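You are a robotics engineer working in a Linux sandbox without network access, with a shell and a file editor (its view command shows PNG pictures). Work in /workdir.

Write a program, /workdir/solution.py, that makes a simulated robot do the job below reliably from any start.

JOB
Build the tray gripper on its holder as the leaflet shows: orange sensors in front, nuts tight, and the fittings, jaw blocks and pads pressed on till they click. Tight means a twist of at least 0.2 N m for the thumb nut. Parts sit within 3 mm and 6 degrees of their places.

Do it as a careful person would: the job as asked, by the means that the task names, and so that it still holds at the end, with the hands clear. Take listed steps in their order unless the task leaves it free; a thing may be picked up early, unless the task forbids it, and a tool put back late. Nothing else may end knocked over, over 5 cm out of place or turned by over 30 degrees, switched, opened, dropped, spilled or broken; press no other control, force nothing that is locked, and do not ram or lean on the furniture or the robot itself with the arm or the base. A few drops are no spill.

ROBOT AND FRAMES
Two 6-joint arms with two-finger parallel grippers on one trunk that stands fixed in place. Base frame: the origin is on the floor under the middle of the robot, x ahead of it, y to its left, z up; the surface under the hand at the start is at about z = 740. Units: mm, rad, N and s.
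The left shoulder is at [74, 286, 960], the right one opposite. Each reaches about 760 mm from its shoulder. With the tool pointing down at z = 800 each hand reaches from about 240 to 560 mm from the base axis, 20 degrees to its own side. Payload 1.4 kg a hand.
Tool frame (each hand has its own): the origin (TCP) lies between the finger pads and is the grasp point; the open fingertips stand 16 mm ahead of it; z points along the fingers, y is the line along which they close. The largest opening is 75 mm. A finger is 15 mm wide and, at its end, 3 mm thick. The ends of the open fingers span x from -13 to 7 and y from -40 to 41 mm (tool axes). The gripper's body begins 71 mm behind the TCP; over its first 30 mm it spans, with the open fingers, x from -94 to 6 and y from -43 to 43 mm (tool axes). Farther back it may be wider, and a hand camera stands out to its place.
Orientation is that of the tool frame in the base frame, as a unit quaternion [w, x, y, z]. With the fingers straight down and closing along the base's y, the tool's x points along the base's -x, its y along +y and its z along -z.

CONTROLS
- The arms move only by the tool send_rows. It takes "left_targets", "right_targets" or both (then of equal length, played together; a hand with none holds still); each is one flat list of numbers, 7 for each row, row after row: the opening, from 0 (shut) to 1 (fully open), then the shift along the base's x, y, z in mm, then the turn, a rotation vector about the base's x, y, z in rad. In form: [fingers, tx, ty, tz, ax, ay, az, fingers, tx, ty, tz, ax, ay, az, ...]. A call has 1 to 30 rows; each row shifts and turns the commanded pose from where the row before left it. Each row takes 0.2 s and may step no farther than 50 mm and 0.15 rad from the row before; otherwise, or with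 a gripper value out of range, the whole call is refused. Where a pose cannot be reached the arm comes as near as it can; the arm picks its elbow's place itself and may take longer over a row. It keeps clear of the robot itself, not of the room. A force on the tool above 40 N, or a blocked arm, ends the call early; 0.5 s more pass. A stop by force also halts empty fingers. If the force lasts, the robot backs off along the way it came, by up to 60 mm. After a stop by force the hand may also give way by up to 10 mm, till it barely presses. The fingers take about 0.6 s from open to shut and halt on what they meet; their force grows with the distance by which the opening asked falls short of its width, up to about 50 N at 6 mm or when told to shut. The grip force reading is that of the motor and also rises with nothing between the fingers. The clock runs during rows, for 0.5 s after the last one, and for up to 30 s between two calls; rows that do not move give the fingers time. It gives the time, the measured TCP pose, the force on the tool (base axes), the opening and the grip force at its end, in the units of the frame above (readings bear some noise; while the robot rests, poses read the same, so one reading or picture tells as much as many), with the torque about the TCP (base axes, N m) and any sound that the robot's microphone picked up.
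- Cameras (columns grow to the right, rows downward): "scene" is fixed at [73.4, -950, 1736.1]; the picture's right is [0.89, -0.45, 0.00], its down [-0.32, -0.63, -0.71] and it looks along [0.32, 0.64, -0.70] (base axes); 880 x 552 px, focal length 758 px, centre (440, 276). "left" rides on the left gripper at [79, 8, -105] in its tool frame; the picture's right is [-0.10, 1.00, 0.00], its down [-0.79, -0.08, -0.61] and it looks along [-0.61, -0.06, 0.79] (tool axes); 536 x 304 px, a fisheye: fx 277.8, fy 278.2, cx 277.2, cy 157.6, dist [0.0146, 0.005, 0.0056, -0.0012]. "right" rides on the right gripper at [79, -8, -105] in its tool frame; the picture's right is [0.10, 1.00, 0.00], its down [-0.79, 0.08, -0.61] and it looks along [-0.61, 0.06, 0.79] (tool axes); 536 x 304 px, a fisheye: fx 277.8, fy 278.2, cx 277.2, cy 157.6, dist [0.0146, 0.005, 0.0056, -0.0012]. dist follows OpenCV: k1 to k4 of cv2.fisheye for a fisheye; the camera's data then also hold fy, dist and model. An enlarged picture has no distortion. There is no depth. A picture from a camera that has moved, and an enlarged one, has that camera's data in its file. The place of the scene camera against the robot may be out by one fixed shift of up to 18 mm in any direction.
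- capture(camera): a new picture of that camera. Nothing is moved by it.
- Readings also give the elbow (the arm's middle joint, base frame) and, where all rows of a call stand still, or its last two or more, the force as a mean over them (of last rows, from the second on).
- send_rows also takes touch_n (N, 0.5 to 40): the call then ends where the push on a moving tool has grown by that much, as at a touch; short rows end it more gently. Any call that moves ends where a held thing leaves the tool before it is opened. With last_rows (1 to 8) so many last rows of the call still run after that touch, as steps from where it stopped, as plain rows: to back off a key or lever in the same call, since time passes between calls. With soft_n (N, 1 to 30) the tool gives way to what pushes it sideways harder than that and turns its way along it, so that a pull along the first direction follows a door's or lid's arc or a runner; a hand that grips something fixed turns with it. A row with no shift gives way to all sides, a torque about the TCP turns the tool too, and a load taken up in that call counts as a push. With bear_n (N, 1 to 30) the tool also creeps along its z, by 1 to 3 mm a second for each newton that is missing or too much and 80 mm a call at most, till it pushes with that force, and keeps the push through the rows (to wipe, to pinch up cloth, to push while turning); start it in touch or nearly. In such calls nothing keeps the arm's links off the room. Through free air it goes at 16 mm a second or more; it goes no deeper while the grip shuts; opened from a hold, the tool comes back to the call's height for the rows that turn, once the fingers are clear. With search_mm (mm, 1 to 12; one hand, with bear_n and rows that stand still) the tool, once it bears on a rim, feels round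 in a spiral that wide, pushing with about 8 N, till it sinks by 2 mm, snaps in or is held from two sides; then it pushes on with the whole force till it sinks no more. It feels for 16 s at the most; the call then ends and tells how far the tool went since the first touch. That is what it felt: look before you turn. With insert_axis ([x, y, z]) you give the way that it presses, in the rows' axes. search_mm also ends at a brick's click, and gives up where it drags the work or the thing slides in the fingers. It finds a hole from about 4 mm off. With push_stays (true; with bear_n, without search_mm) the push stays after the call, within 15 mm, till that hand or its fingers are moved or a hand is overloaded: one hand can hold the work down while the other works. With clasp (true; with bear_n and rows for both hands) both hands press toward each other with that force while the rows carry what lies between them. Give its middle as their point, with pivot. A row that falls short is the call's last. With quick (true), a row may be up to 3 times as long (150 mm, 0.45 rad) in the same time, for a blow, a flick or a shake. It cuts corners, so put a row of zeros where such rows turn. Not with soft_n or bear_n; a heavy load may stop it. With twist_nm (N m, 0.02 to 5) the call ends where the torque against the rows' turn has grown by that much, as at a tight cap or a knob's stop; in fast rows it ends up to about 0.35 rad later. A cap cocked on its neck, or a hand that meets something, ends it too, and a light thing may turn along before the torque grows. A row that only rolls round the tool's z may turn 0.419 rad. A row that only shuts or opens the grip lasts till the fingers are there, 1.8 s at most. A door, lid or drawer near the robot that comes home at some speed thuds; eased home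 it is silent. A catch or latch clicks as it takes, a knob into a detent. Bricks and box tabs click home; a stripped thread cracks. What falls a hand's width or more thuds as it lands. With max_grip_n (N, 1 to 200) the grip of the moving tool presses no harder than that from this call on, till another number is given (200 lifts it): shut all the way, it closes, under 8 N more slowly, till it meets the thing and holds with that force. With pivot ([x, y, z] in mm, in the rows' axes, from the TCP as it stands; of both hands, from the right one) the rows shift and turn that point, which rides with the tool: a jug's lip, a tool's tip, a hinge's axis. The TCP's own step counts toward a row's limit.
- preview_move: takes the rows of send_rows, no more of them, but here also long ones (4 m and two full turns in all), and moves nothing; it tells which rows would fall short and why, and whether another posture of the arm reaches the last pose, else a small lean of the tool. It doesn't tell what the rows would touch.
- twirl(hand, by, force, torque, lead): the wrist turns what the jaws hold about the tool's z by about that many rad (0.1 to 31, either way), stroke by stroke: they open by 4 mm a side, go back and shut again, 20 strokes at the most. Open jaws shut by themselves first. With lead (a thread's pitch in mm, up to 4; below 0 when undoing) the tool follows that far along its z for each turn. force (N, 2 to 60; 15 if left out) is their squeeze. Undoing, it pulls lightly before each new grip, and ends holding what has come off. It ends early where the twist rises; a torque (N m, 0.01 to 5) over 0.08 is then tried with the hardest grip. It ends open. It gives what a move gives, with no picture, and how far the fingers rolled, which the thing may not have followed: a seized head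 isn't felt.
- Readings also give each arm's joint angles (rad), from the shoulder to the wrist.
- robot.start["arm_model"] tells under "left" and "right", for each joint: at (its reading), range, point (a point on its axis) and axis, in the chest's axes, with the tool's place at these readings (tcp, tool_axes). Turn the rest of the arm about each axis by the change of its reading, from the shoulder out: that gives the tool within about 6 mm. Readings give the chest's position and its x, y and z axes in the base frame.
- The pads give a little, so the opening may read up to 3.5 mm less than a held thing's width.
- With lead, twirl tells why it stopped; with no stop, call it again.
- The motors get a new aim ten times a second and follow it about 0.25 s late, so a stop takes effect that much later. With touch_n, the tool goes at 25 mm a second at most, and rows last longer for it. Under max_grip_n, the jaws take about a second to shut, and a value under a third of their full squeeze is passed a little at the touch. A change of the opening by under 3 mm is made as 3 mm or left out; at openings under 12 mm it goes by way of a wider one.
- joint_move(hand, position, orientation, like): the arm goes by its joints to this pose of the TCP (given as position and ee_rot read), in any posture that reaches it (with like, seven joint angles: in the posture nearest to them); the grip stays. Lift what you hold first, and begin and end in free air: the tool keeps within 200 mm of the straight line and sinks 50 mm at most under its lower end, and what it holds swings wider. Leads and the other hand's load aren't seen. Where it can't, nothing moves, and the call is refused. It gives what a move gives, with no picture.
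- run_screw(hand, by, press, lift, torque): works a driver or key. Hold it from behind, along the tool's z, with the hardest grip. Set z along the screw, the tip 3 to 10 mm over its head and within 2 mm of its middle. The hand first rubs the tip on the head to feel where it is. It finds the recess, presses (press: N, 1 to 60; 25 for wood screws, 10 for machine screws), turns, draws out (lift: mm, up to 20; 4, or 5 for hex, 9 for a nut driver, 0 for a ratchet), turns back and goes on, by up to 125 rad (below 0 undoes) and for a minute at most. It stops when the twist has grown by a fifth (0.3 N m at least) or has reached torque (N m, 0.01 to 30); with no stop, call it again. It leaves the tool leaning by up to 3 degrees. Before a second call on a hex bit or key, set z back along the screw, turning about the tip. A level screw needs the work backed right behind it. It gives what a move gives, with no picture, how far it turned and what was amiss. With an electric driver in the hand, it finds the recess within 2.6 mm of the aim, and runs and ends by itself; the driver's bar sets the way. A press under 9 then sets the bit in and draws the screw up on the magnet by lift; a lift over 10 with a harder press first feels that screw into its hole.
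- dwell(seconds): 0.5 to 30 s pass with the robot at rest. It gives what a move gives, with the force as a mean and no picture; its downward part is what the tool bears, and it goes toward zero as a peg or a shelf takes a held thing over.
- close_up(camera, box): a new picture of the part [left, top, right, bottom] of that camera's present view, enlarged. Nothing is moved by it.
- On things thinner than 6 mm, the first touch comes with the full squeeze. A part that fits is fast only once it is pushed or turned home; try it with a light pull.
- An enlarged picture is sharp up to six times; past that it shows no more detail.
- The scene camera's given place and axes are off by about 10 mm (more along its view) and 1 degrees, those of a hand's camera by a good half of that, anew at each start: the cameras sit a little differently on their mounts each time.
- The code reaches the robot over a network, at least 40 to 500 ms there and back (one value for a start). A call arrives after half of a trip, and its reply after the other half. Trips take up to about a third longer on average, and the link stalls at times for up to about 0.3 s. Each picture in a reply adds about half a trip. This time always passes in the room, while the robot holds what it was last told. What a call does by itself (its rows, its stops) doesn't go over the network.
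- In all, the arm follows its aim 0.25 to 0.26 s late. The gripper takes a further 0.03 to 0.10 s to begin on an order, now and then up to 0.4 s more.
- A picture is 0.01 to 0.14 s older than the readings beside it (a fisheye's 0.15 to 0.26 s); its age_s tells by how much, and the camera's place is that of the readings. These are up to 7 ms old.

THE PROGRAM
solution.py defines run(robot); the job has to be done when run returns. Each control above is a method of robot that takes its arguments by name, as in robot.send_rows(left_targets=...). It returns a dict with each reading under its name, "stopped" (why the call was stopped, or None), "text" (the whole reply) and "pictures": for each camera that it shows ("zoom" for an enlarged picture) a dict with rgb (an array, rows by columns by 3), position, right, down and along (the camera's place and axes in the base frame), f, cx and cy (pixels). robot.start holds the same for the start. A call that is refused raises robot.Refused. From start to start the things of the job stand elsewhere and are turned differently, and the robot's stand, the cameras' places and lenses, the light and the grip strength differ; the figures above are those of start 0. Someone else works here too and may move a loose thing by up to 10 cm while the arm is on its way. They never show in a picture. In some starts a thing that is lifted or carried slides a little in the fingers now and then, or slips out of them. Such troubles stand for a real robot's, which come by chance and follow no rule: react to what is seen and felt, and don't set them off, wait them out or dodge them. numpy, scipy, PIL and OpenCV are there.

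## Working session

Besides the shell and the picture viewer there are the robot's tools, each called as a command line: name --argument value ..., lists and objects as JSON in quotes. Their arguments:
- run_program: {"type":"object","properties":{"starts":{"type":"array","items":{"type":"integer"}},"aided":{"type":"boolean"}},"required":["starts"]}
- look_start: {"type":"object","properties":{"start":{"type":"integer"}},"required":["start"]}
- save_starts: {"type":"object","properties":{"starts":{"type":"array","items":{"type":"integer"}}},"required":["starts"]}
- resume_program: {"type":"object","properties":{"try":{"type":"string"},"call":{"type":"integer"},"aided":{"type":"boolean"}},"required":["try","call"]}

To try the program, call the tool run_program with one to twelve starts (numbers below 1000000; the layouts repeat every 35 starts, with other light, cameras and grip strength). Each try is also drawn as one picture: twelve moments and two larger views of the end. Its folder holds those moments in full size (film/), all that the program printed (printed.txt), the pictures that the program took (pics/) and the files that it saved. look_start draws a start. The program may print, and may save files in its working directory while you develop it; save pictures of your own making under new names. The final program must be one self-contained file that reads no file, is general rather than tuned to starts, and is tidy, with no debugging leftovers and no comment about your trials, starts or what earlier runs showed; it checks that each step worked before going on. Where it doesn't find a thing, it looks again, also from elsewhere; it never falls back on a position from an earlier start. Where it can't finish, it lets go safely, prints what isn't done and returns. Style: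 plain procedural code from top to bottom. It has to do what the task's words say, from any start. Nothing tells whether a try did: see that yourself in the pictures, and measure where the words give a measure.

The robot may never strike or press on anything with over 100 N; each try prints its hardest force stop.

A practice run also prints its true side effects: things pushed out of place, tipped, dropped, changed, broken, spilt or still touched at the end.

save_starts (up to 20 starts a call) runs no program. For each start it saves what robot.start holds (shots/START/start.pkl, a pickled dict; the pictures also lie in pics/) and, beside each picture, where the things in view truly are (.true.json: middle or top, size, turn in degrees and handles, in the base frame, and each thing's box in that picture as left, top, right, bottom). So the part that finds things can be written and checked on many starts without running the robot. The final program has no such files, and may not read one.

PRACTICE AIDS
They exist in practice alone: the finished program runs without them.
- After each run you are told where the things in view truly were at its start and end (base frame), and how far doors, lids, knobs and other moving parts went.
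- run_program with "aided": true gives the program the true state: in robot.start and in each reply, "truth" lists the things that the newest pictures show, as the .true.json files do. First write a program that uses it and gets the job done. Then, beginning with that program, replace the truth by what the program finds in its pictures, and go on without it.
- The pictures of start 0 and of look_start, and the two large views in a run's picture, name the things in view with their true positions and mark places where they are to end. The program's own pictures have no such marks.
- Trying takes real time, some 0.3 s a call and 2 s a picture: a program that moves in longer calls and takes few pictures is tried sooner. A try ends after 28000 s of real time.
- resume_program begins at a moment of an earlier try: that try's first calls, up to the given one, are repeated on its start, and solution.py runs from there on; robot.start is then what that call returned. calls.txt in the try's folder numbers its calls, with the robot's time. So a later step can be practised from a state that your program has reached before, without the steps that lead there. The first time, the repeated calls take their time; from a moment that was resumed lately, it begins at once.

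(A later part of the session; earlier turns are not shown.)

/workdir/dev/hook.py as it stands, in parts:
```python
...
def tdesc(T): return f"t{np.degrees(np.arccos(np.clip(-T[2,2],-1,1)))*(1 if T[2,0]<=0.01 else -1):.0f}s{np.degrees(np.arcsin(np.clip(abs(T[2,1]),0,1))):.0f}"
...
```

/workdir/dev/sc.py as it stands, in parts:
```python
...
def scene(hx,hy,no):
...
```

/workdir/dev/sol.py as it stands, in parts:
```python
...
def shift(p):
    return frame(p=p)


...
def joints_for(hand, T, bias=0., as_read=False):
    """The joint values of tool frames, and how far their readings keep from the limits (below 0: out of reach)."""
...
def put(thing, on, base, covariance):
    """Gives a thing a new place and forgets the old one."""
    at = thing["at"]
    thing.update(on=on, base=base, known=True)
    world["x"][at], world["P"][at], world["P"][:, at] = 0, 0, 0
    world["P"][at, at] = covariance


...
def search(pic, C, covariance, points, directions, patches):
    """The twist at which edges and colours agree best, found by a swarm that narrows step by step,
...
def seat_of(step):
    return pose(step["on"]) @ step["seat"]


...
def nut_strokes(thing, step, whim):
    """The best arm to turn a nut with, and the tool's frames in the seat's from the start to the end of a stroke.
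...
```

```bash
cd /workdir; cat dev/sm.py; ls runs/033_start62 | head -20; sed -n 935,1075p runs/033_start62/log.txt | grep -v "  fit " | cut -c1-230
```

```text
# one line per step: python3 dev/sm.py RUN... 
import sys,glob,re
for run in sys.argv[1:]:
  for d in sorted(glob.glob('/workdir/runs/'+run.rstrip('/')+('' if run.endswith('/') else '*'))):
    print('==',d.split('/')[-1]);out='';t0=0;pic=0;bad=False;kind=''
    for l in open(d+'/log.txt'):
        w=l.split()
        if len(w)<4 or not w[1].startswith('c'):
            if 'Error' in l: out+=' !!'+l.strip()
            continue
        if 'DROPPED' in l: out+=' ***DROP';continue
        if w[2]=='PIC': pic=w[3]
        if 'heard' in l and w[2].startswith('send'): out+=' <'+re.search(r"'heard': '([^']*)",l).group(1)+'>'
        if 'heard' in l and w[2]=='TEXT' and 'heard: snap' not in l: out+=' <T '+l.split('heard')[1][:25].strip()+'>'
        if 'search_mm' in l: out+=' FEEL'
        if w[2].startswith('send') and re.search(r'row \d+:|stopped',l) and 'TOUCH' not in l and 'search_mm' not in l and 'twist_nm' not in l: out+=' STOP('+w[1]+' '+l.split('gap')[1][10:70].strip()+')'
        if w[2]=='>':
            if w[3]=='fit_part': kind=w[4];t0=float(w[0]);out=f'{w[4]} {w[1]} p{pic}:'
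            if w[3] in('forget','put_away','press_on_top','go_and_see','nudge'): out+=' '+w[3].upper()+('('+w[4]+' '+w[1]+')' if w[3]=='forget' else '')
        if w[2]=='<':
            f,r=w[3],w[4] if len(w)>4 else ''
            if f=='next_leg': out+=' NONE' if r=='None' else ' ['+re.sub(r'.*cost(\S+) (\w)\w* w\S+ sl(\S+) sk(\S+) (\S+) (final)?.*',lambda m:f"{m[2]} {m[5]}{' sl'+m[3] if m[3]!='0' else ''}{' sk'+m[4] if m[4] not in('0','-0') else ''}{'' if m[6] else ' LAY'}",l.strip())+']'
            elif f=='lean_in': out+=' L'+r[:4]
            elif f=='push_in': out+=' p'+r[:4]
            elif f=='find_on_seat': out+=' @'+re.sub(r'\s+',' ',l.split(r,1)[1].strip()).replace('[ ','[').replace(' yaw',' y').replace(' tilt',' t')+('' if r=='True' else ' NOTSEEN')
            elif f=='settle' and kind: out+=' FOUND'
            elif f=='find_fallen': out+=' FALLEN' if r=='True' else ' -'
            elif f=='survey': print('survey',w[0],'p',pic,out);out=''
            elif f=='fit_part': print(out,'' if r=='True' else 'FAILED',f'{float(w[0])-t0:.0f}s');out=''
            elif r in('False','None') and f not in('forget','settle','press_on_top','fit_part','inspect_for','straighten'): out+=f' !{f}({w[1]})'
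        if w[2]=='missing': print(out,l.split(None,2)[2].strip(),w[0]+'s')
calls.txt
film
film.png
log.txt
ov
pics
printed.txt
solution.py
 553.1 c218     < look_at_seat True [-0.   0.2  6. ] yaw30.1 tilt0.3
 553.1 c218    < find_on_seat True [-0.   0.2  6. ] yaw30.1 tilt0.3
 553.1 c218   < install True 
 553.1 c218   > make_fast nut nut
 553.1 c218    > tighten nut nut 0
 553.1 c218     > travel right [509.3 -53.9 886.7] yaw-150.0 tilt153.0 39
 554.8 c219      send_ r n5 o39 [-8.2 -5.4  2.8]  -> t324.6 [511.0, -38.8, 907.9] F [1.3, 0.6, 0.7] T [-0.02, -0.04, -0.02] gap 38.7 0.1  
 554.8 c219     < travel True 
 554.8 c219     > look_at_seat right nut nut
 556.7 c220      PIC 87 r zoom f955
 556.8 c220     < look_at_seat True [-0.1  0.2  6.1] yaw30.1 tilt0.2
 558.4 c221     send_ r n5 o39 [ 15.9   9.2 -38.1]  -> t326.8 [526.3, -29.3, 870.7] F [-1.4, -0.8, 0.4] T [-0.01, -0.03, 0.0] gap 38.7 0.2  
 561.1 c222     send_ r n11 o39 [ 8.  -2.  -7.6]  -> t329.6 [536.9, -30.8, 863.0] F [-2.7, -1.2, -1.5] T [0.03, -0.01, -0.04] gap 38.7 0.0  
 561.1 c222     > look_at_seat right nut nut
 563.4 c223      PIC 88 r zoom f996
 563.6 c223     < look_at_seat True [0.  0.3 6.2] yaw30.6 tilt0.3
 564.8 c224     send_ r n2 o39 [3.8 4.2 4.1]  -> t331.2 [539.0, -28.6, 866.2] F [1.2, 0.0, 0.0] T [-0.02, 0.04, -0.02] gap 38.7 0.1  
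 565.6 c225     send_ r n2 o39 [-1.1  1.4  1.6]  -> t332.2 [537.5, -27.6, 866.8] F [1.4, 1.2, 0.5] T [0.0, 0.0, 0.03] gap 38.7 0.0  
 565.6 c225     > look_at_seat right nut nut
 568.0 c226      PIC 89 r zoom f994
 568.2 c226     < look_at_seat True [0.1 0.3 6.1] yaw30.7 tilt0.5
 573.7 c227     send_ r n18 o0 [ 0.9  0.8 -0.5] {'quick': True} -> t337.4 [542.8, -23.3, 874.0] F [-3.2, -1.3, 3.1] T [0.0, 0.01, -0.04] gap 39.0 0.0  
 580.6 c228     send_ r n18 o0 [-4.8 -4.7 -8.2] {'quick': True} -> t342.2 [545.8, -25.5, 875.5] F [1.2, -1.5, 14.2] T [-0.03, -0.12, -0.09] gap 39.4 0.4  
 589.5 c229     send_ r n18 o0 [ -8.1  -2.7 -10.3] {'quick': True} -> t346.8 [547.8, -33.4, 875.3] F [0.8, -6.0, 26.1] T [-0.06, -0.26, -0.22] gap 38.7 0.1  
 597.6 c230     send_ r n18 o0 [-10.2   5.1 -10.7] {'quick': True} -> t351.8 [549.9, -23.3, 873.5] F [2.6, -7.5, 33.6] T [-0.27, 0.35, -0.11] gap 38.6 0.2  
 607.3 c231     send_ r n18 o0 [-12.5  -5.2  -9.5] {'quick': True} -> t356.6 [537.3, -47.1, 869.4] F [-3.2, -4.0, 8.1] T [0.09, -0.13, -0.04] gap 38.4 0.1 row 18: the force on the tool passed its limit at 43 N (the readings are fr
 607.3 c231        TEXT stops so far: 1, the hardest at 43 N
 608.8 c232     send_ r n1 o39 [0. 0. 0.]  -> t357.5 [533.1, -44.8, 862.9] F [-2.9, -1.5, 0.8] T [-0.05, 0.05, -0.07] gap 38.6 0.0  {'stops so far': '1, the hardest at 43 N'}
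 608.8 c232        TEXT stops so far: 1, the hardest at 43 N
 608.8 c232     > look_at_seat right nut nut
 610.8 c233      PIC 90 r zoom f998
 610.9 c233     < look_at_seat True [0.2 0.4 4.5] yaw18.6 tilt0.6
 612.0 c234     send_ r n3 o39 [ 4.1 17.5  0.4]  -> t359.3 [538.3, -24.8, 863.2] F [-2.4, 0.0, -0.2] T [-0.01, -0.03, -0.03] gap 38.6 0.1  {'stops so far': '1, the hardest at 43 N'}
 612.0 c234        TEXT stops so far: 1, the hardest at 43 N
 612.9 c235     send_ r n2 o39 [-2.3 -2.8  0.2]  -> t360.3 [535.3, -26.9, 862.4] F [-1.7, -0.3, 0.0] T [-0.01, -0.01, -0.03] gap 38.6 0.0  {'stops so far': '1, the hardest at 43 N'}
 612.9 c235        TEXT stops so far: 1, the hardest at 43 N
 612.9 c235     > look_at_seat right nut nut
 615.5 c236      PIC 91 r zoom f992
 615.6 c236     < look_at_seat True [0.3 0.5 4.6] yaw18.4 tilt0.6
 616.6 c237     send_ r n2 o39 [ 2.5 -0.1  1.6]  -> t361.9 [539.0, -25.9, 864.6] F [-1.8, -1.3, -0.3] T [0.0, 0.0, -0.03] gap 38.6 0.0  {'stops so far': '1, the hardest at 43 N'}
 616.6 c237        TEXT stops so far: 1, the hardest at 43 N
 617.4 c238     send_ r n2 o39 [-2.6 -2.  -0.9]  -> t362.9 [534.3, -28.9, 862.5] F [2.2, 0.2, -0.3] T [0.01, 0.03, 0.01] gap 38.6 0.0  {'stops so far': '1, the hardest at 43 N'}
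 617.4 c238        TEXT stops so far: 1, the hardest at 43 N
 622.8 c239     send_ r n18 o0 [1.9 0.6 0.7] {'quick': True} -> t367.4 [545.8, -24.1, 877.6] F [-2.2, -3.1, 12.3] T [0.0, -0.16, -0.07] gap 39.0 0.0  {'stops so far': '1, the hardest at 43 N'}
 622.8 c239        TEXT stops so far: 1, the hardest at 43 N
 631.2 c240     send_ r n18 o0 [ -9.3  -4.2 -14.8] {'quick': True} -> t372.1 [547.9, -34.2, 874.2] F [0.2, -6.3, 27.8] T [-0.01, -0.26, -0.26] gap 38.6 0.1  {'stops so far': '1, the hardest at 43 N'}
 631.2 c240        TEXT stops so far: 1, the hardest at 43 N
 638.3 c241     send_ r n18 o0 [-11.5   5.7 -11.9] {'quick': True} -> t376.7 [550.2, -23.0, 871.5] F [3.7, -6.4, 33.3] T [-0.35, 0.6, -0.02] gap 38.4 0.1  {'stops so far': '1, the hardest at 43 N'}
 638.3 c241        TEXT stops so far: 1, the hardest at 43 N
 646.4 c242     send_ r n18 o0 [-13.9  -5.5  -9.7] {'quick': True} -> t381.2 [534.3, -46.8, 869.5] F [-2.4, -4.4, 14.0] T [0.13, -0.16, -0.08] gap 39.2 0.1 row 18: the force on the tool passed its limit at 43 N (the readings are f
 646.4 c242        TEXT stops so far: 2, the hardest at 43 N
 647.5 c243     send_ r n1 o39 [0. 0. 0.]  -> t382.0 [525.3, -50.6, 856.9] F [-2.3, -4.0, -0.7] T [0.02, -0.03, 0.02] gap 39.4 0.1  {'stops so far': '2, the hardest at 43 N'}
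 647.5 c243        TEXT stops so far: 2, the hardest at 43 N
 647.5 c243     > look_at_seat right nut nut
 650.4 c244      PIC 92 r zoom f986
 650.6 c244     < look_at_seat True [0.4 0.6 3.1] yaw8.0 tilt0.6
 652.0 c245     send_ r n3 o39 [12.  23.8  5.1]  -> t383.8 [540.9, -20.6, 862.7] F [-0.8, 0.1, 0.4] T [-0.03, 0.01, -0.02] gap 39.4 0.0  {'stops so far': '2, the hardest at 43 N'}
 652.0 c245        TEXT stops so far: 2, the hardest at 43 N
 652.9 c246     send_ r n2 o39 [-4.8 -6.5 -0.6]  -> t384.8 [535.4, -25.7, 861.8] F [-2.2, -1.2, 0.1] T [-0.03, -0.05, 0.0] gap 39.4 0.0  {'stops so far': '2, the hardest at 43 N'}
 652.9 c246        TEXT stops so far: 2, the hardest at 43 N
 652.9 c246     > look_at_seat right nut nut
 654.9 c247      PIC 93 r zoom f990
 655.1 c247     < look_at_seat True [0.3 0.6 3.2] yaw5.7 tilt0.6
 656.1 c248     send_ r n2 o39 [ 2.2 -1.9 -0.1]  -> t386.4 [537.5, -27.7, 861.6] F [1.8, 0.8, -0.2] T [0.02, -0.01, -0.01] gap 39.4 0.1  {'stops so far': '2, the hardest at 43 N'}
 656.1 c248        TEXT stops so far: 2, the hardest at 43 N
 661.7 c249     send_ r n18 o0 [-0.4 -0.9  0.3] {'quick': True} -> t391.0 [546.5, -23.8, 876.9] F [-2.6, -1.3, 13.1] T [0.04, -0.16, -0.04] gap 39.0 0.1  {'stops so far': '2, the hardest at 43 N'}
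 661.7 c249        TEXT stops so far: 2, the hardest at 43 N
 671.7 c250     send_ r n18 o0 [ -9.4  -4.6 -15.5] {'quick': True} -> t395.6 [544.8, -38.0, 870.5] F [-0.3, -8.0, 26.9] T [0.01, -0.21, -0.26] gap 38.6 0.1  {'stops so far': '2, the hardest at 43 N'}
 671.7 c250        TEXT stops so far: 2, the hardest at 43 N
 677.0 c251     send_ r n18 o0 [-7.8  9.5 -9.6] {'quick': True} -> t400.2 [556.1, 6.9, 877.0] F [3.1, 0.7, 25.7] T [-0.28, 0.51, -0.08] gap 38.2 0.0  {'stops so far': '2, the hardest at 43 N'}
 677.0 c251        TEXT stops so far: 2, the hardest at 43 N
 683.8 c252     send_ r n19 o0 [-19.2 -35.5 -16.6] {'quick': True} -> t405.5 [509.8, -17.0, 871.6] F [-2.9, -1.0, 6.1] T [0.07, -0.04, -0.03] gap 38.9 0.1 row 19: the force on the tool passed its limit at 42 N (the readings are fr
 683.8 c252        TEXT stops so far: 3, the hardest at 43 N
 684.7 c253     send_ r n1 o39 [0. 0. 0.]  -> t406.3 [504.6, -23.9, 863.9] F [-3.5, -1.0, 0.4] T [-0.04, -0.03, -0.01] gap 38.9 0.0  {'stops so far': '3, the hardest at 43 N'}
 684.7 c253        TEXT stops so far: 3, the hardest at 43 N
 684.7 c253     > look_at_seat right nut nut
 687.1 c254      PIC 94 r zoom f880
 687.3 c254     < look_at_seat True [0.7 0.4 3.7] yaw15.7 tilt0.8
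 689.3 c255     send_ r n4 o39 [34.5 -4.8 -1.7]  -> t408.3 [508.0, -26.2, 862.7] F [-7.2, 1.7, 7.3] T [-0.01, 0.0, 0.03] gap 38.2 0.1  {'stops so far': '3, the hardest at 43 N'}
 689.3 c255        TEXT stops so far: 3, the hardest at 43 N
 690.8 c256     send_ r n4 o39 [29.3 -2.6 -0.1]  -> t409.7 [509.9, -27.3, 860.7] F [-13.8, 1.2, 13.4] T [0.01, -0.06, 0.08] gap 37.8 0.1  {'stops so far': '3, the hardest at 43 N'}
 690.8 c256        TEXT stops so far: 3, the hardest at 43 N
 692.2 c257     send_ r n6 o39 [  9.4 -20.9  35.5]  -> t411.5 [581.5, -50.4, 896.5] F [-2.6, -1.1, -0.7] T [0.02, 0.0, 0.01] gap 39.0 0.0  {'stops so far': '3, the hardest at 43 N'}
 692.2 c257        TEXT stops so far: 3, the hardest at 43 N
 692.2 c257    < tighten False 
 692.2 c257    > tighten nut nut 2
 692.2 c257     > travel right [509.6 -53.7 884.4] yaw-150.0 tilt153.0 39
 694.6 c258      send_ r n13 o39 [-69.6  12.3   9.1]  -> t414.7 [514.5, -38.6, 906.5] F [2.5, 1.3, -1.1] T [0.05, 0.02, 0.04] gap 39.0 0.0  {'stops so far': '3, the hardest at 43 N'}
 694.6 c258         TEXT stops so far: 3, the hardest at 43 N
 694.6 c258     < travel True 
 694.6 c258     > look_at_seat right nut nut
 696.5 c259      PIC 95 r zoom f949
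 699.3 c260      PIC 96 l zoom f1301
```

```bash
cd /workdir; cat src/30_arm.py; sed -n 1,30p dev/tq.py; for s in 56 92 62 66 55 58 59 60 61 63 64 65; do python3 dev/sm.py 033_start$s/ | sed 's/ sk0,0//g; s/GO_AND_SEE/G/g; s/ !check_load(c[0-9]*)//g' | grep -E '==|!|nudge|NUDGE|forget|FORGET|STOP' | cut -c1-330; done
```

```text
# ---------------------------------------------------------------------------------- the arms
# Joint values: swing, upper arm from the vertical, elbow bend, wrist pitch, side tilt, roll.

BASE = {"left": np.array([60., 300., 960.]), "right": np.array([60., -300., 960.])}
UPPER_ARM, FOREARM, WRIST_LINK, FOREARM_KINK = 264., 252.3, 74., .2402
WRIST = np.array([-43.7, 0., -166.3])  # in the tool frame
LOWEST = np.array([-1.9, -.9, .2, -1.47, -1.45, -1.99])
HIGHEST = np.array([1.9, 1.9, 2.65, 1.47, 1.45, 1.99])
STIFFNESS = np.array([350, 520, 320, 28, 25, 15]) * 1e3  # N mm per rad

# An idle arm waits here, out of the way, with its camera on the holder.
PARKED = {"left": np.array([.82, -.15, 1.72, 1.28, -.87, 1.2]), "right": np.array([-.82, -.15, 1.72, 1.28, .87, -1.2])}


def mount_of(hand, as_read=False):
    """The frame in which an arm truly stands, or the one that its readings take for granted."""
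    return shift(BASE[hand]) if as_read else shift(BASE[hand]) @ twist(world["x"][world[hand]["mount"]])


def joints_for(hand, T, bias=0., as_read=False):
    """The joint values of tool frames, and how far their readings keep from the limits (below 0: out of reach)."""
    T = inverse(mount_of(hand, as_read)) @ T
    w, z = apply(T, WRIST), T[..., :3, 2]
    swing = np.arctan2(w[..., 1], w[..., 0])
    out = np.stack([np.cos(swing), np.sin(swing), 0 * swing], axis=-1)
    side = np.cross(Z, out)
    lean = (z * side).sum(-1)
    pitch = np.arctan2((z * out).sum(-1), z[..., 2]) % (2 * np.pi)
    r = (w * out).sum(-1) - 20 - WRIST_LINK * np.sin(pitch)
    h = w[..., 2] - WRIST_LINK * np.cos(pitch)
    cosine = (r * r + h * h - UPPER_ARM ** 2 - FOREARM ** 2) / (2 * UPPER_ARM * FOREARM)
    bend = np.arccos(np.clip(cosine, -1, 1))
    upper = np.arctan2(r, h) - np.arctan2(FOREARM * np.sin(bend), UPPER_ARM + FOREARM * np.cos(bend))
    level = side - z * lean[..., None]
    roll = np.arctan2((level * T[..., :3, 0]).sum(-1), (level * T[..., :3, 1]).sum(-1))
    q = np.stack([swing, upper, bend, pitch - upper - bend - FOREARM_KINK, np.arcsin(np.clip(lean, -1, 1)), roll], axis=-1)
    return q, np.minimum(np.minimum(q - bias - LOWEST, HIGHEST - q + bias).min(-1), (509.5 - np.hypot(r, h)) / 25)


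def skeleton(hand, q, as_read=False):
    """The tool frames of joint values, with a point on each joint's axis and the axes."""
    swing, upper, bend, wrist, lean, roll = (q[..., i, None] for i in range(6))
    out = np.cos(swing) * X + np.sin(swing) * Y
    side = np.cross(Z, out)
    link = [np.sin(a) * out + np.cos(a) * Z for a in (upper, upper + bend, upper + bend + FOREARM_KINK + wrist)]
    shoulder, mount = 20 * out, mount_of(hand, as_read)
    elbow = shoulder + UPPER_ARM * link[0]
    cuff = elbow + FOREARM * link[1]
    centre = cuff + WRIST_LINK * link[2]
    z = np.cos(lean) * link[2] + np.sin(lean) * side
    level = np.cos(lean) * side - np.sin(lean) * link[2]
    y = np.cos(roll) * level + np.sin(roll) * np.cross(z, level)
    R = np.stack([np.cross(y, z), y, z], axis=-1)
    points = np.stack([0 * out, shoulder, elbow, cuff, centre, centre], axis=-2)
    axes = np.stack([Z + 0 * out, side, side, side, np.cross(link[2], side), z], axis=-2)
    return mount @ frame(R, centre - R @ WRIST), apply(mount, points), axes @ mount[:3, :3].T


def gravity_torques(T, points, axes, load):
    """The torque of the links' weight and of the load (kg) on each joint, in N m."""
    masses = (((points[1] + points[2]) / 2, 1.4, 2), ((points[2] + points[3]) / 2, 1., 3), (points[3], .45, 4),
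              (points[4], .4, 5), (apply(T, (-40, 0, -100)), .9, 6), (T[:3, 3], load, 6))
    return sum((np.cross(p - points, -Z) * axes).sum(1) * mass * 9.81e-3 * (np.arange(6) < joints) for p, mass, joints in masses)


# plans for the dropped states: python3 tq.py "glob" [part of] ; writes /tmp/tq_*.txt
import sys
from drop import *
def get(f):
    w,step,t,T=pickle.load(open(f,'rb'));g=world.get('grips',{});world.clear();world.update(w,grips=g);fixup()
    for o in things(t['kind']): o['done']=o is not t
    return step,t,T
def tilt(T): return np.degrees(np.arccos(np.clip(T[2,2],-1,1)))
def nudge_test(t):
    t0=time.time();r=plan_nudge(t,1) or plan_nudge(t,2)
    if not r: return
    arm,tool,way,place=r;y0=desc(pose(t));path=find_path(arm,tool@shift(-BACK_OFF*Z),0.);m0=middle(t);m,d=model(t,shift(.2*Z)@pose(t),hand_shape(0.1));x,y,z,w=Rotation.from_matrix(tool[:3,:3]).as_quat();d.mocap_quat[0]=w,x,y,z;n=int(length(way)/25*1000)
    for i in range(n): d.mocap_pos[0]=(tool[:3,3]+way*i/n)/1e3;mujoco.mj_step(m,d)
    d.mocap_pos[0,2]+=.5;put(t,None,rest(m,d),np.eye(6)*1e-6)
    return f" NUDGE({arm['name'][0]} {tdesc(tool)} {way[:2].round()}->{(middle(t)-m0).round()} pred{(place-m0).round()} {y0.split('yaw')[1]}>{desc(pose(t)).split('yaw')[1]} {time.time()-t0:.0f}s{' NOPATH' if path is None else ''})"
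def one(f):
    step,t,T=get(f);kind=t['kind'];H=pose(things('holder')[0]);m=middle(t)
    txt=f"{os.path.basename(f)[:-4]} @{(m-H[:3,3]).round().astype(int)} tilt{tilt(pose(t)):.0f} rolled{length((m-apply(T,SHAPES[kind]['middle']))[:2]):.0f}"
    if m[2]<TABLE: return txt+' FLOOR'
    t0=time.time()
    for n in range(6):
        c=next_leg(step,0)
        if c is None:
            if 'nudge_test' in globals() and (r:=nudge_test(t)): txt+=r;continue
            return txt+' NONE'
        t,p=c;arm=p['arm'];A=pose(t)@p['spin']@p['grip'];B=p['target']@p['grip']
        txt+=f" {arm['name'][0]}[{p['cost']:.0f} w{p['width']:.0f} {tdesc(A)}>{tdesc(B)}"+(f" sl{p['slack']} sk{p['skew'][0]/DEG:.0f},{p['skew'][1]/DEG:.0f}" if p['slack'] else '')+']'
        if find_path(arm,A@shift(-BACK_OFF*Z),opening_for(p['width'],p['skew'])) is None: txt+=' NOPATH'
        if p['final']: return txt+f' {time.time()-t0:.0f}s'
        put(t,None,settle_at(t,p['target']),np.eye(6)*1e-6)
== 033_start56
dowel c23 p18: [r t27s0>t27s0] L7.28 p-0.6 @[-0. 0. 10.5] y0.0 t0.3 !make_fast(c49) [l t36s0>t36s0] L7.3 p0.29 @[0.1 -0.1 0.4] y0.0 t0.7  137s
head c154 p60: [l t9s0>t9s0 LAY] FORGET(head c156) FALLEN !take(c156) [l t-9s0>t-9s0 LAY] [r t36s0>t36s0] L40.6 p-0.4 @[-0. 0. 0.2] y0.2 t0.3  145s
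 !review(c773) missing [] 2586.8s
== 033_start92
pad c721 p232: [r t54s12>t54s1 sl1 sk12,15] FORGET(pad c724) - !take(c724) G FOUND [r t53s12>t54s1 sl1 sk12,15] L1.63 p-0.3 L-1.0 <snap> L-3.2 @[0.1 -0.1 -1.3] y0.4 t1.2  118s
pad c757 p244: NONE NUDGE FORGET(pad c765) G FOUND [r t46s12>t45s0 sl0.5 sk12,0 LAY] [l t27s0>t27s1] L1.92 p0.56 L0.19 <snap> L-2.2 @[-0. 0.2 -0.3] y-0.3 t0.3  174s
 !review(c848) missing [] 2474.2s
== 033_start62
nut c193 p77: [r t18s0>t18s0] L6.48 p5.55 @[-0. 0.2 6. ] y30.1 t0.3 STOP(c231 row 18: the force on the tool passed its limit at 43 N (the) STOP(c242 row 18: the force on the tool passed its limit at 43 N (the) STOP(c252 row 19: the force on the tool passed its limit at 42 N (the) !tighten(c257) STOP(c269 row 9: the held thing le
 !review(c791) missing [] 2339.1s
== 033_start66
jaw c335 p117: [l t36s0>t-54s0 LAY] FORGET(jaw c338) - !take(c338) G FALLEN [l t45s0>t-45s0 LAY] [l t-9s0>t81s0] L2.15 p1.56 L1.18 <snap> L-0.1 @[-0. -0. 0.3] y-0.3 t0.3  207s
plate c533 p183: [r t18s1>t18s0] !bring(c545) !install(c545) PUT_AWAY L17.3 L10.8 p0.05 @[0. 0.2 0.1] y0.1 t0.6 [r t18s1>t18s0] L15.3 p0.68 @[0. -0. -0.4] y0.0 t0.4  157s
 !review(c756) missing [] 2251.8s
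== 033_start55
dowel c56 p28: [r t27s0>t27s0] <thud> STOP(c65 row 23: the held thing left the tool [reset] {'heard': 'thud) <T : thud> FORGET(dowel c65) !travel(c65) !bring(c65) !install(c65) G FALLEN [r t27s4>t-54s0] !take(c83) [r t-32s5>t54s0] L4.67 p-0.6 @[0.1 0.1 0.5] y-0.0 t0.7  154s
jaw c346 p116: [l t-27s0>t63s0 LAY] STOP(c357 row 10: the held thing left the tool [reset]) FORGET(jaw c357) !travel(c357) !set_down(c357) G FALLEN [l t-27s1>t63s0 LAY] [l t-54s0>t36s0] L3.92 p1.13 L0.31 <snap> L-0.7 @[0.2 0. -1.4] y-0.0 t0.5  289s
 !review(c816) missing [] 2661.6s
== 033_start58
nut c228 p82: [l t9s0>t9s0] STOP(c238 row 1: the held thing left the tool [reset]) FORGET(nut c238) !travel(c238) !bring(c238) !install(c238) G FOUND [l t-9s0>t-9s0] L6.36 p6.03 @[0.1 -0.2 6.3] y74.8 t0.4  193s
fitting c326 p111: [r t27s0>t27s0] !take(c331) [l t27s0>t27s0] L6.21 p1.64 L0.8 L0.05 <snap> L-2.3 @[0. -0.1 -0. ] y0.0 t0.3  112s
 !review(c716) missing [] 2159.5s
== 033_start59
plate c514 p175: [r t18s1>t18s0] L16.1 p16.0 L15.9 p16.8 FEEL p21.2 L20.9 p21.3 !slide_in(c549) L19.9 L13.6 p0.56 @[-0.1 -0. -0.2] y-0.6 t0.5  238s
 !review(c743) missing [] 2335.9s
== 033_start60
nut c163 p70: [r t9s0>t9s0] L13.2 L13.9 L12.1 L11.8 L12.7 L12.7 p13.6 L11.7 p13.5 FEEL p12.7 L12.8 p14.4 !slide_in(c228) L9.25 p6.42 @[-0.2 -0.2 6.2] y81.2 t0.5  337s
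buffer c502 p167: [l t-18s0>t-18s0] FORGET(buffer c505) - !take(c505) G FOUND [r t45s0>t45s0] L5.89 p-0.5 @[0.2 0.1 0. ] y-0.0 t1.0  92s
pad c720 p240: [r t45s0>t45s0] L3.63 p1.09 L-0.6 <snap> L-2.6 !look_at_seat(c750) @[0.1 -0.2 -3.8] y1.3 t0.6  92s
 !review(c767) missing [] 2228.8s
== 033_start61
nut c212 p78: [l t9s0>t9s0] STOP(c222 row 6: the held thing left the tool [reset]) FORGET(nut c222) !travel(c222) !bring(c222) !install(c222) G FOUND [l t-9s0>t-9s0] L12.5 L11.0 L5.89 p5.78 @[-0.2 0. 6.2] y-126.1 t0.3  212s
pad c699 p227: [r t45s0>t45s0 LAY] STOP(c709 row 8: the held thing left the tool [reset]) FORGET(pad c709) !travel(c709) !set_down(c709) G FOUND [r t45s0>t-45s0 LAY] FORGET(pad c717) - !take(c718) G FOUND [l t45s0>t-45s0 LAY] [l t-45s0>t45s0] L2.39 p2.09 L0.67 <snap> L-1.9 @[0.2 -0. -0.2] y-0.1 t0.4  217s
 !review(c817) missing [] 2383.1s
== 033_start63
nut c177 p80: [r t9s0>t9s0] STOP(c187 row 5: the held thing left the tool [reset]) FORGET(nut c187) !travel(c187) !bring(c187) !install(c187) G FOUND [l t18s0>t18s0] L6.9 p6.49 @[-0. 0.1 6.3] y-72.8 t0.1 STOP(c257 row 9: the held thing left the tool [reset]) !tighten(c263)  254s
 !review(c903) missing [] 2949.5s
== 033_start64
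pin c630 p209: [l t46s0>t69s60] L19.3 p4.56 L1.24 p1.09 @[-0. -0. 2.6] y-0.0 t1.4 PRESS_ON_TOP @[-0. -0. 2.1] y-0.0 t1.0 PRESS_ON_TOP @[-0. -0. 2.3] y0.0 t0.9 !make_fast(c679) [l t-18s15>t-9s0] L16.9 p0.62 G @[-0. 0. 0.3] y0.0 t1.2  215s
 !review(c818) missing [] 2360.6s
== 033_start65
 !review(c770) missing [] 2417.4s
```

```bash
cd /workdir; sed -n 1075,1170p runs/033_start62/log.txt | grep -v -E "  fit |TEXT" | cut -c1-200 | head -70; cd dev; cat > /tmp/t1.py <<'EOF'
from sc import *
for hx,hy in ((530,0),(530,-50),(530,100),(480,0)):
  for no in (4,5):
    step,t=scene(hx,hy,no);put(t,step['on'],step['seat']@shift(6*Z),np.eye(6)*1e-6)
    arm,tools=nut_strokes(t,step,0)
    T=seat_of(step)@shift(6*Z)@tools
    q,m=joints_for(arm['name'],T)
    print(hx,hy,no,arm['name'],len(tools),tdesc(T[0]),tdesc(T[-1]));print(np.c_[q,m][::max(1,len(q)//4)].round(2))
EOF
PYTHONPATH=.:$PYTHONPATH python3 /tmp/t1.py
```

```text
 699.7 c260     < look_at_seat True [0.6 0.3 3.6] yaw15.8 tilt0.7
 701.0 c261     send_ r n5 o39 [ 12.1  10.5 -39.2]  -> t417.8 [525.0, -29.5, 867.3] F [-0.1, -0.1, -0.9] T [0.02, -0.03, 0.03] gap 39.0 0.1  {'stops so far': '3, the hardest at 43 N'}
 701.8 c262     send_ r n2 o39 [ 1.3  1.8 -0.2]  -> t418.8 [526.8, -27.2, 866.5] F [0.2, -0.7, 0.5] T [0.0, 0.01, 0.01] gap 39.0 0.1  {'stops so far': '3, the hardest at 43 N'}
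 704.0 c263     send_ r n11 o39 [ 7.9 -2.4 -5.6]  -> t421.6 [536.6, -29.4, 861.2] F [-3.6, -1.6, -0.3] T [0.01, -0.02, 0.0] gap 39.0 0.0  {'stops so far': '3, the hardest at 43 N'}
 704.0 c263     > look_at_seat right nut nut
 706.9 c264      PIC 97 r zoom f994
 707.2 c264     < look_at_seat True [0.7 0.3 3.5] yaw28.6 tilt0.6
 708.1 c265     send_ r n2 o39 [2.4 1.4 2.2]  -> t423.2 [537.5, -28.8, 861.5] F [0.5, 0.5, 0.6] T [-0.02, -0.01, 0.04] gap 39.0 0.0  {'stops so far': '3, the hardest at 43 N'}
 708.7 c266     send_ r n2 o39 [0.5 0.3 3. ]  -> t424.2 [537.8, -28.6, 864.8] F [-1.1, 0.1, -0.4] T [0.01, -0.04, 0.03] gap 39.0 0.0  {'stops so far': '3, the hardest at 43 N'}
 713.9 c267     send_ r n18 o0 [ 0.1  0.1 -0.8] {'quick': True} -> t428.8 [545.8, -24.1, 877.2] F [-2.6, -2.4, 10.5] T [-0.01, -0.12, -0.06] gap 38.7 0.2  {'stops so far': '3, the hardest at 43 N'}
 722.4 c268     send_ r n18 o0 [ -7.7  -4.5 -13.6] {'quick': True} -> t433.4 [548.3, -31.7, 877.7] F [-1.0, -5.4, 27.9] T [-0.03, -0.26, -0.2] gap 38.4 0.0  {'stops so far': '3, the hardest at 43 N'}
 730.1 c269     send_ r n18 o0 [-10.4   3.  -14.7] {'quick': True} -> t436.2 [509.7, -4.0, 855.2] F [-2.3, -1.2, 5.7] T [0.0, 0.03, 0.0] gap 0.0 38.0 row 9: the held thing left the tool [reset] {'stop
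 732.4 c270     send_ r n1 o39 [0. 0. 0.]  -> t437.2 [519.1, 6.7, 861.1] F [0.7, 2.4, 7.3] T [-0.09, 0.08, -0.06] gap 38.6 0.1  {'stops so far': '3, the hardest at 43 N'}
 732.4 c270     > look_at_seat right nut nut
 735.2 c271      PIC 98 r zoom f987
 735.3 c271     < look_at_seat True [0.7 0.4 2.6] yaw26.8 tilt0.6
 749.0 c272     send_ r n30 o39 [ 10.7 -37.7  -3.9]  -> t444.4 [496.7, -26.1, 853.7] F [-8.4, 3.3, 8.8] T [0.06, -0.13, 0.06] gap 38.4 0.0  {'stops so far': '3, the hardest at 43 N'}
 752.3 c273     send_ r n4 o39 [ 1.1 -3.8 -0.4]  -> t445.8 [497.7, -35.7, 851.4] F [-6.2, 2.4, 6.7] T [0.09, -0.11, 0.07] gap 38.6 0.2  {'stops so far': '3, the hardest at 43 N'}
 755.2 c274     send_ r n4 o39 [37.4  5.2  8.5]  -> t447.1 [511.0, -35.5, 858.4] F [-12.5, 1.7, 9.3] T [0.15, -0.1, 0.13] gap 38.1 0.1  {'stops so far': '3, the hardest at 43 N'}
 757.6 c275     send_ r n6 o39 [  8.8 -19.9  36.1]  -> t448.9 [563.5, -65.5, 887.6] F [-1.3, -0.4, -0.5] T [0.03, -0.02, -0.02] gap 39.0 0.1  {'stops so far': '3, the hardest at 43 N'}
 757.6 c275    < tighten False 
 757.6 c275    > tighten nut nut 5
 757.6 c275     > travel right [503.3 -57.3 878.7] yaw-150.0 tilt144.0 39
 760.2 c276      send_ r n14 o39 [-61.   22.2  15. ]  -> t452.4 [505.8, -43.4, 904.8] F [0.9, 0.2, 0.3] T [0.02, -0.04, 0.01] gap 39.0 0.1  {'stops so far': '3, the hardest at 43 N'}
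 760.2 c276     < travel True 
 760.2 c276     > look_at_seat right nut nut
 762.2 c277      PIC 99 r zoom f949
 762.3 c277     < look_at_seat True [ 0.5  0.3 -1.5] yaw18.6 tilt0.8
 764.6 c278     send_ r n5 o39 [  8.    9.3 -49.1]  -> t454.6 [513.7, -33.3, 860.6] F [-3.5, -2.0, 5.7] T [0.01, 0.09, -0.01] gap 39.0 0.0  {'stops so far': '3, the hardest at 43 N'}
 766.6 c279     send_ r n2 o39 [ 1.5  0.6 -3.2]  -> t455.6 [516.8, -32.6, 860.1] F [-4.0, -1.2, 7.8] T [-0.12, 0.07, -0.02] gap 39.0 0.0  {'stops so far': '3, the hardest at 43 N'}
 773.0 c280     send_ r n11 o39 [ 9.6 -3.2 -9.3]  -> t458.4 [531.6, -40.0, 851.1] F [-2.7, -5.1, 9.3] T [0.01, -0.18, -0.09] gap 39.0 0.0  {'stops so far': '3, the hardest at 43 N'}
 773.0 c280     > look_at_seat right nut nut
 775.6 c281      PIC 100 r zoom f996
 775.8 c281     < look_at_seat True [-0.1  0.1  2.3] yaw16.0 tilt0.4
 778.9 c282     send_ r n2 o39 [ 3.8 10.5  6.2]  -> t460.0 [531.6, -29.6, 852.8] F [-2.0, -3.4, 4.6] T [-0.01, -0.1, -0.07] gap 39.0 0.0  {'stops so far': '3, the hardest at 43 N'}
 781.0 c283     send_ r n2 o39 [1.9 0.3 4.8]  -> t461.0 [530.7, -28.8, 854.3] F [2.3, -0.6, 3.0] T [0.0, -0.05, -0.04] gap 39.0 0.2  {'stops so far': '3, the hardest at 43 N'}
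 782.9 c284     send_ r n6 o39 [  7.4 -25.9  32.5]  -> t462.8 [537.4, -51.9, 887.1] F [-2.0, -0.8, 0.3] T [-0.01, -0.02, -0.01] gap 39.0 0.0  {'stops so far': '3, the hardest at 43 N'}
 782.9 c284    < tighten False 
 782.9 c284    > tighten nut nut 10
 783.0 c284     > travel right [516.5 -49.7 886.2] yaw-150.0 tilt162.0 39
 785.8 c285      send_ r n14 o39 [-20.5  19.8  13.9]  -> t466.3 [516.6, -32.9, 900.1] F [-1.4, -0.3, -0.1] T [0.02, -0.02, 0.01] gap 39.0 0.0  {'stops so far': '3, the hardest at 43 N'}
 785.8 c285     < travel True 
 785.8 c285     > look_at_seat right nut nut
 787.9 c286      PIC 101 r zoom f956
 788.0 c286     < look_at_seat True [ 0.1 -0.5  2.4] yaw16.7 tilt0.4
 789.5 c287     send_ r n4 o39 [ 12.6   7.8 -37.5]  -> t468.2 [528.7, -25.1, 863.5] F [0.3, -0.2, 0.7] T [0.03, 0.03, 0.03] gap 39.0 0.0  {'stops so far': '3, the hardest at 43 N'}
 791.5 c288     send_ r n9 o39 [ 4.3 -0.2 -2.5]  -> t470.6 [534.7, -25.1, 861.1] F [-2.4, -1.8, -0.7] T [0.0, -0.01, -0.01] gap 39.0 0.1  {'stops so far': '3, the hardest at 43 N'}
 791.5 c288     > look_at_seat right nut nut
 794.2 c289      PIC 102 r zoom f991
530 0 4 right 17 t27s0 t27s0
[[ 0.43  1.04  0.55  1.09  0.42 -1.07  0.35]
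 [ 0.46  0.87  0.88  0.75  0.25 -0.52  0.68]
 [ 0.5   0.82  0.97  0.63  0.   -0.    0.77]
 [ 0.54  0.87  0.88  0.74 -0.24  0.51  0.68]
 [ 0.57  1.04  0.56  1.09 -0.42  1.07  0.36]]
530 0 5 left 17 t27s0 t27s0
[[-0.57  1.03  0.57  1.06  0.41 -1.03  0.37]
 [-0.54  0.87  0.88  0.73  0.23 -0.47  0.68]
 [-0.5   0.83  0.96  0.64 -0.02  0.04  0.76]
 [-0.46  0.89  0.85  0.77 -0.26  0.56  0.65]
 [-0.43  1.07  0.49  1.14 -0.43  1.12  0.29]]
530 -50 4 right 19 t27s0 t27s0
[[ 0.34  0.94  0.74  1.05  0.44 -1.17  0.42]
 [ 0.37  0.79  1.03  0.7   0.28 -0.61  0.77]
 [ 0.41  0.73  1.13  0.57  0.04 -0.08  0.9 ]
 [ 0.45  0.76  1.08  0.64 -0.21  0.43  0.83]
 [ 0.49  0.87  0.86  0.91 -0.4   0.98  0.56]]
530 -50 5 right 17 t36s0 t36s0
[[ 0.44  1.02  0.63  0.94  0.55 -1.02  0.43]
 [ 0.49  0.81  1.04  0.49  0.31 -0.45  0.84]
 [ 0.56  0.76  1.14  0.37 -0.03  0.05  0.94]
 [ 0.63  0.84  0.99  0.55 -0.36  0.55  0.79]
 [ 0.67  1.1   0.47  1.09 -0.58  1.14  0.27]]
530 100 4 left 19 t36s0 t36s0
[[-0.61  1.04  0.58  1.14  0.61 -1.33  0.33]
 [-0.57  0.77  1.1   0.57  0.44 -0.71  0.9 ]
 [-0.51  0.67  1.3   0.32  0.13 -0.18  1.1 ]
 [-0.43  0.69  1.27  0.35 -0.22  0.31  1.07]
 [-0.37  0.82  1.01  0.68 -0.5   0.86  0.79]]
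530 100 5 left 21 t18s0 t18s0
[[-0.35  0.97  0.66  1.21  0.31 -1.37  0.26]
 [-0.34  0.86  0.87  0.93  0.2  -0.69  0.54]
 [-0.33  0.82  0.95  0.82  0.01 -0.04  0.65]
 [-0.31  0.85  0.89  0.91 -0.18  0.6   0.56]
 [-0.3   0.95  0.7   1.17 -0.3   1.28  0.3 ]]
480 0 4 right 23 t18s0 t18s0
[[ 0.52  0.98  0.64  1.28  0.31 -1.55  0.19]
 [ 0.53  0.86  0.87  0.97  0.24 -0.87  0.5 ]
 [ 0.55  0.8   0.98  0.82  0.07 -0.21  0.65]
 [ 0.56  0.81  0.95  0.85 -0.14  0.43  0.62]
 [ 0.58  0.89  0.8   1.07 -0.28  1.1   0.4 ]]
480 0 5 left 21 t18s0 t18s0
[[-0.58  0.94  0.71  1.18  0.31 -1.33  0.29]
 [-0.57  0.84  0.91  0.91  0.2  -0.65  0.56]
 [-0.55  0.8   0.97  0.81  0.   -0.01  0.66]
 [-0.53  0.84  0.91  0.91 -0.19  0.64  0.56]
 [-0.52  0.94  0.71  1.17 -0.3   1.32  0.3 ]]
```

```bash
cd /workdir; cat > /tmp/q.py <<'EOF'
import sys,glob,re,numpy as np
for d in sorted(glob.glob('/workdir/runs/'+sys.argv[1]+'*')):
    out=[];cur=None
    for l in open(d+'/log.txt'):
        if '> tighten' in l: cur=[];out.append(cur)
        if cur is not None and "'quick'" in l and ' o0 ' in l:
            v=np.array(re.search(r'o0 \[([^\]]*)\]',l).group(1).split(),float);F=eval(re.search(r' F (\[[^\]]*\])',l).group(1))
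            cur.append((np.linalg.norm(v),np.linalg.norm(F),l.split()[3],l.split()[4]))
    print(d[-7:],' | '.join(f"{c[0][2]}{c[0][3]} n{len(c)} dev{max(a[0] for a in c):.0f}/{np.median([a[0] for a in c]):.0f} F{max(a[1] for a in c):.0f}" for c in out if c))
EOF
python3 /tmp/q.py 033; grep -v -E "  fit |TEXT" runs/033_start63/log.txt | sed -n '/c23[5-9] /,/c266 /p' | cut -c1-190 | head -70
```

```text
start55 ln22 n11 dev2/1 F3 | ln22 n10 dev2/1 F1
start56 rn16 n15 dev2/1 F4 | rn16 n17 dev3/1 F4
start58 ln18 n15 dev3/1 F3 | ln22 n11 dev2/1 F2
start59 rn22 n10 dev3/1 F2 | rn18 n14 dev2/1 F5
start60 ln22 n11 dev2/1 F2 | ln22 n11 dev3/1 F2
start61 ln22 n10 dev2/1 F2 | ln22 n11 dev3/1 F3
start62 rn18 n13 dev44/16 F35 | rn18 n3 dev18/16 F28 | rn16 n5 dev1/1 F4 | ln16 n17 dev2/1 F4
start63 rn22 n12 dev2/2 F2 | rn22 n11 dev3/1 F1
start64 ln22 n10 dev2/1 F3 | ln22 n11 dev2/1 F2
start65 ln22 n11 dev3/1 F2 | ln22 n11 dev2/1 F2
start66 rn18 n14 dev1/1 F3 | ln18 n14 dev2/1 F3
start92 ln16 n15 dev2/1 F3 | ln20 n12 dev2/1 F4
 657.3 c235     send_ r n22 o0 [0.4 2.1 0.4] {'quick': True} -> t426.1 [375.7, -81.7, 850.1] F [0.9, 0.3, -0.9] T [0.01, 0.01, -0.02] gap 38.6 0.0  
 664.3 c236     send_ r n22 o0 [-0.4 -1.9 -0.2] {'quick': True} -> t431.6 [376.5, -83.0, 850.8] F [-0.2, -0.4, -1.2] T [0.01, -0.03, 0.0] gap 38.9 0.0  
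 664.3 c236     > look_at_seat right nut nut
 666.4 c237      PIC 99 r zoom f1003
 666.5 c237     < look_at_seat True [0.  0.1 2.2] yaw-65.5 tilt0.4
 667.4 c238     send_ r n2 o39 [-0.8 -2.2 -1.3]  -> t433.4 [374.5, -86.0, 849.8] F [-0.2, -0.1, 0.0] T [0.01, -0.03, 0.0] gap 38.9 0.1  
 668.1 c239     send_ r n2 o39 [ 1.4  1.5 -0.2]  -> t434.4 [376.0, -84.1, 851.1] F [-0.7, -0.7, 0.7] T [0.01, 0.0, 0.0] gap 38.9 0.1  
 675.3 c240     send_ r n22 o0 [-0.4 -0.1 -2.3] {'quick': True} -> t439.9 [375.9, -84.4, 846.1] F [1.2, -0.3, 0.5] T [-0.02, -0.03, -0.03] gap 39.4 0.1  
 681.9 c241     send_ r n22 o0 [-0.5  0.4  2.4] {'quick': True} -> t445.3 [374.9, -84.0, 849.5] F [0.1, 0.6, -0.1] T [0.0, -0.03, 0.02] gap 38.6 0.1  
 689.7 c242     send_ r n22 o0 [ 0.6  0.  -1.6] {'quick': True} -> t450.8 [376.5, -83.0, 847.5] F [0.1, -1.3, 0.2] T [-0.01, 0.01, -0.01] gap 38.9 0.1  
 689.7 c242     > look_at_seat right nut nut
 691.9 c243      PIC 100 r zoom f1004
 692.0 c243     < look_at_seat True [0.1 0.  0.9] yaw-51.8 tilt0.4
 693.0 c244     send_ r n2 o39 [-1.  -2.1  0.6]  -> t452.5 [374.9, -85.4, 848.3] F [0.5, -0.6, -0.7] T [0.01, -0.02, 0.02] gap 38.9 0.0  
 693.8 c245     send_ r n2 o39 [0.5 1.  0.1]  -> t453.6 [375.6, -84.8, 848.6] F [0.0, -0.1, -0.4] T [-0.01, 0.0, -0.01] gap 38.9 0.1  
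 693.8 c245     > twist_home right nut arr 0.88
 695.1 c246      send_ r n1 o0 [0. 0. 0.]  -> t454.7 [374.9, -84.6, 848.6] F [0.7, 0.5, 0.9] T [-0.24, 0.16, -0.04] gap 24.6 54.7  
 700.8 c247      send_ r n27 o0 [2.  4.6 1.4] {'twist_nm': 0.3} -> t458.1 [376.4, -81.5, 848.8] F [-1.3, 1.1, 1.5] T [-0.03, -0.15, -0.04] gap 23.0 54.5 row 9: the torque grew by the amount 
 701.9 c248      send_ r n1 o39 [0. 0. 0.]  -> t459.1 [376.1, -82.0, 848.3] F [0.6, -0.5, 0.5] T [0.0, 0.01, -0.04] gap 38.9 0.1  
 703.1 c249      send_ r n6 o39 [ 0.9 -3.6 -0.4] {'quick': True} -> t460.9 [377.9, -86.2, 848.3] F [-0.1, -0.6, 0.1] T [-0.01, 0.02, 0.02] gap 38.9 0.0  
 704.5 c250      send_ r n1 o0 [0. 0. 0.]  -> t462.0 [377.7, -86.7, 848.3] F [1.1, -0.6, 0.1] T [-0.12, 0.03, 0.02] gap 24.6 55.1  
 707.4 c251      send_ r n27 o0 [0.4 4.9 1.2] {'twist_nm': 0.4} -> t463.8 [375.2, -84.9, 848.1] F [0.8, 1.2, 2.0] T [-0.08, 0.02, -0.05] gap 23.2 54.8 row 4: the torque grew by the amount as
 708.7 c252      send_ r n1 o39 [0. 0. 0.]  -> t464.8 [375.3, -84.8, 848.1] F [0.2, -0.5, -1.0] T [0.04, -0.01, 0.0] gap 39.2 0.1  
 709.7 c253      send_ r n3 o39 [ 1.4 -0.3 -0.3] {'quick': True} -> t466.1 [377.0, -84.9, 847.2] F [-0.4, -0.2, 0.0] T [0.03, 0.0, -0.01] gap 39.2 0.1  
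 709.7 c253     < twist_home True 
 709.7 c253     > look_at_seat right nut nut
 712.5 c254      PIC 101 r zoom f1003
 712.7 c254     < look_at_seat True [0.1 0.2 1.5] yaw-40.3 tilt0.5
 713.7 c255     send_ r n2 o39 [-0.6 -1.2  1.9]  -> t467.8 [376.2, -86.4, 849.2] F [-0.7, 0.1, -1.3] T [-0.01, -0.04, 0.01] gap 39.2 0.1  
 714.5 c256     send_ r n2 o39 [-0.   2.1 -0.1]  -> t468.8 [375.9, -84.5, 849.6] F [-0.3, -0.5, 0.3] T [0.0, 0.03, 0.01] gap 39.2 0.1  
 718.8 c257     send_ r n22 o0 [ 0.2  0.5 -1.1] {'quick': True} -> t471.9 [395.7, -79.8, 851.8] F [-0.3, -0.2, 0.5] T [0.01, -0.02, -0.02] gap 0.0 41.8 row 9: the held thing left the tool [r
 720.3 c258     send_ r n1 o39 [0. 0. 0.]  -> t473.1 [403.7, -71.5, 854.3] F [2.8, 3.1, 0.0] T [0.02, -0.03, 0.03] gap 38.9 0.0  
 720.3 c258     > look_at_seat right nut nut
 722.5 c259      PIC 102 r zoom f928
 722.6 c259     < look_at_seat True [0.1 0.3 0.4] yaw-38.1 tilt0.4
 728.5 c260     send_ r n30 o39 [-22.7 -12.8  -5.5]  -> t480.4 [369.4, -91.5, 845.5] F [1.4, -0.1, -0.4] T [0.01, 0.0, -0.03] gap 38.9 0.3  
 731.7 c261     send_ r n8 o39 [-5.3 -3.  -1.3]  -> t482.6 [370.1, -92.0, 845.7] F [2.2, 0.4, -0.5] T [-0.02, -0.02, -0.02] gap 39.2 1.0  
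 733.4 c262     send_ r n3 o39 [6.7 6.6 2.3]  -> t483.8 [369.3, -88.3, 847.4] F [-0.8, 0.5, -0.6] T [0.0, -0.04, -0.02] gap 38.9 0.2  
 735.2 c263     send_ r n6 o39 [ 6.3 -5.1 41.3]  -> t485.7 [376.5, -92.7, 886.6] F [0.4, 0.1, -1.0] T [0.03, 0.0, -0.01] gap 38.9 0.1  
 735.2 c263    < tighten False 
 735.2 c263    > tighten nut nut 2
 735.3 c263     > travel right [381.  -94.7 887.1] yaw-142.6 tilt180.0 39
 738.4 c264      send_ r n16 o39 [0.1 9.3 2.5]  -> t489.6 [375.2, -84.0, 890.2] F [-0.3, 0.0, 0.0] T [0.01, 0.01, 0.06] gap 38.9 0.1  
 738.4 c264     < travel True 
 738.4 c264     > look_at_seat right nut nut
 740.9 c265      PIC 103 r zoom f964
 741.0 c265     < look_at_seat True [0.1 0.2 0.4] yaw-38.0 tilt0.3
 742.5 c266     send_ r n5 o39 [  1.1   1.  -43.7]  -> t492.0 [376.0, -82.9, 846.3] F [-0.5, 0.4, 0.4] T [0.01, 0.03, -0.01] gap 38.9 0.0  
```

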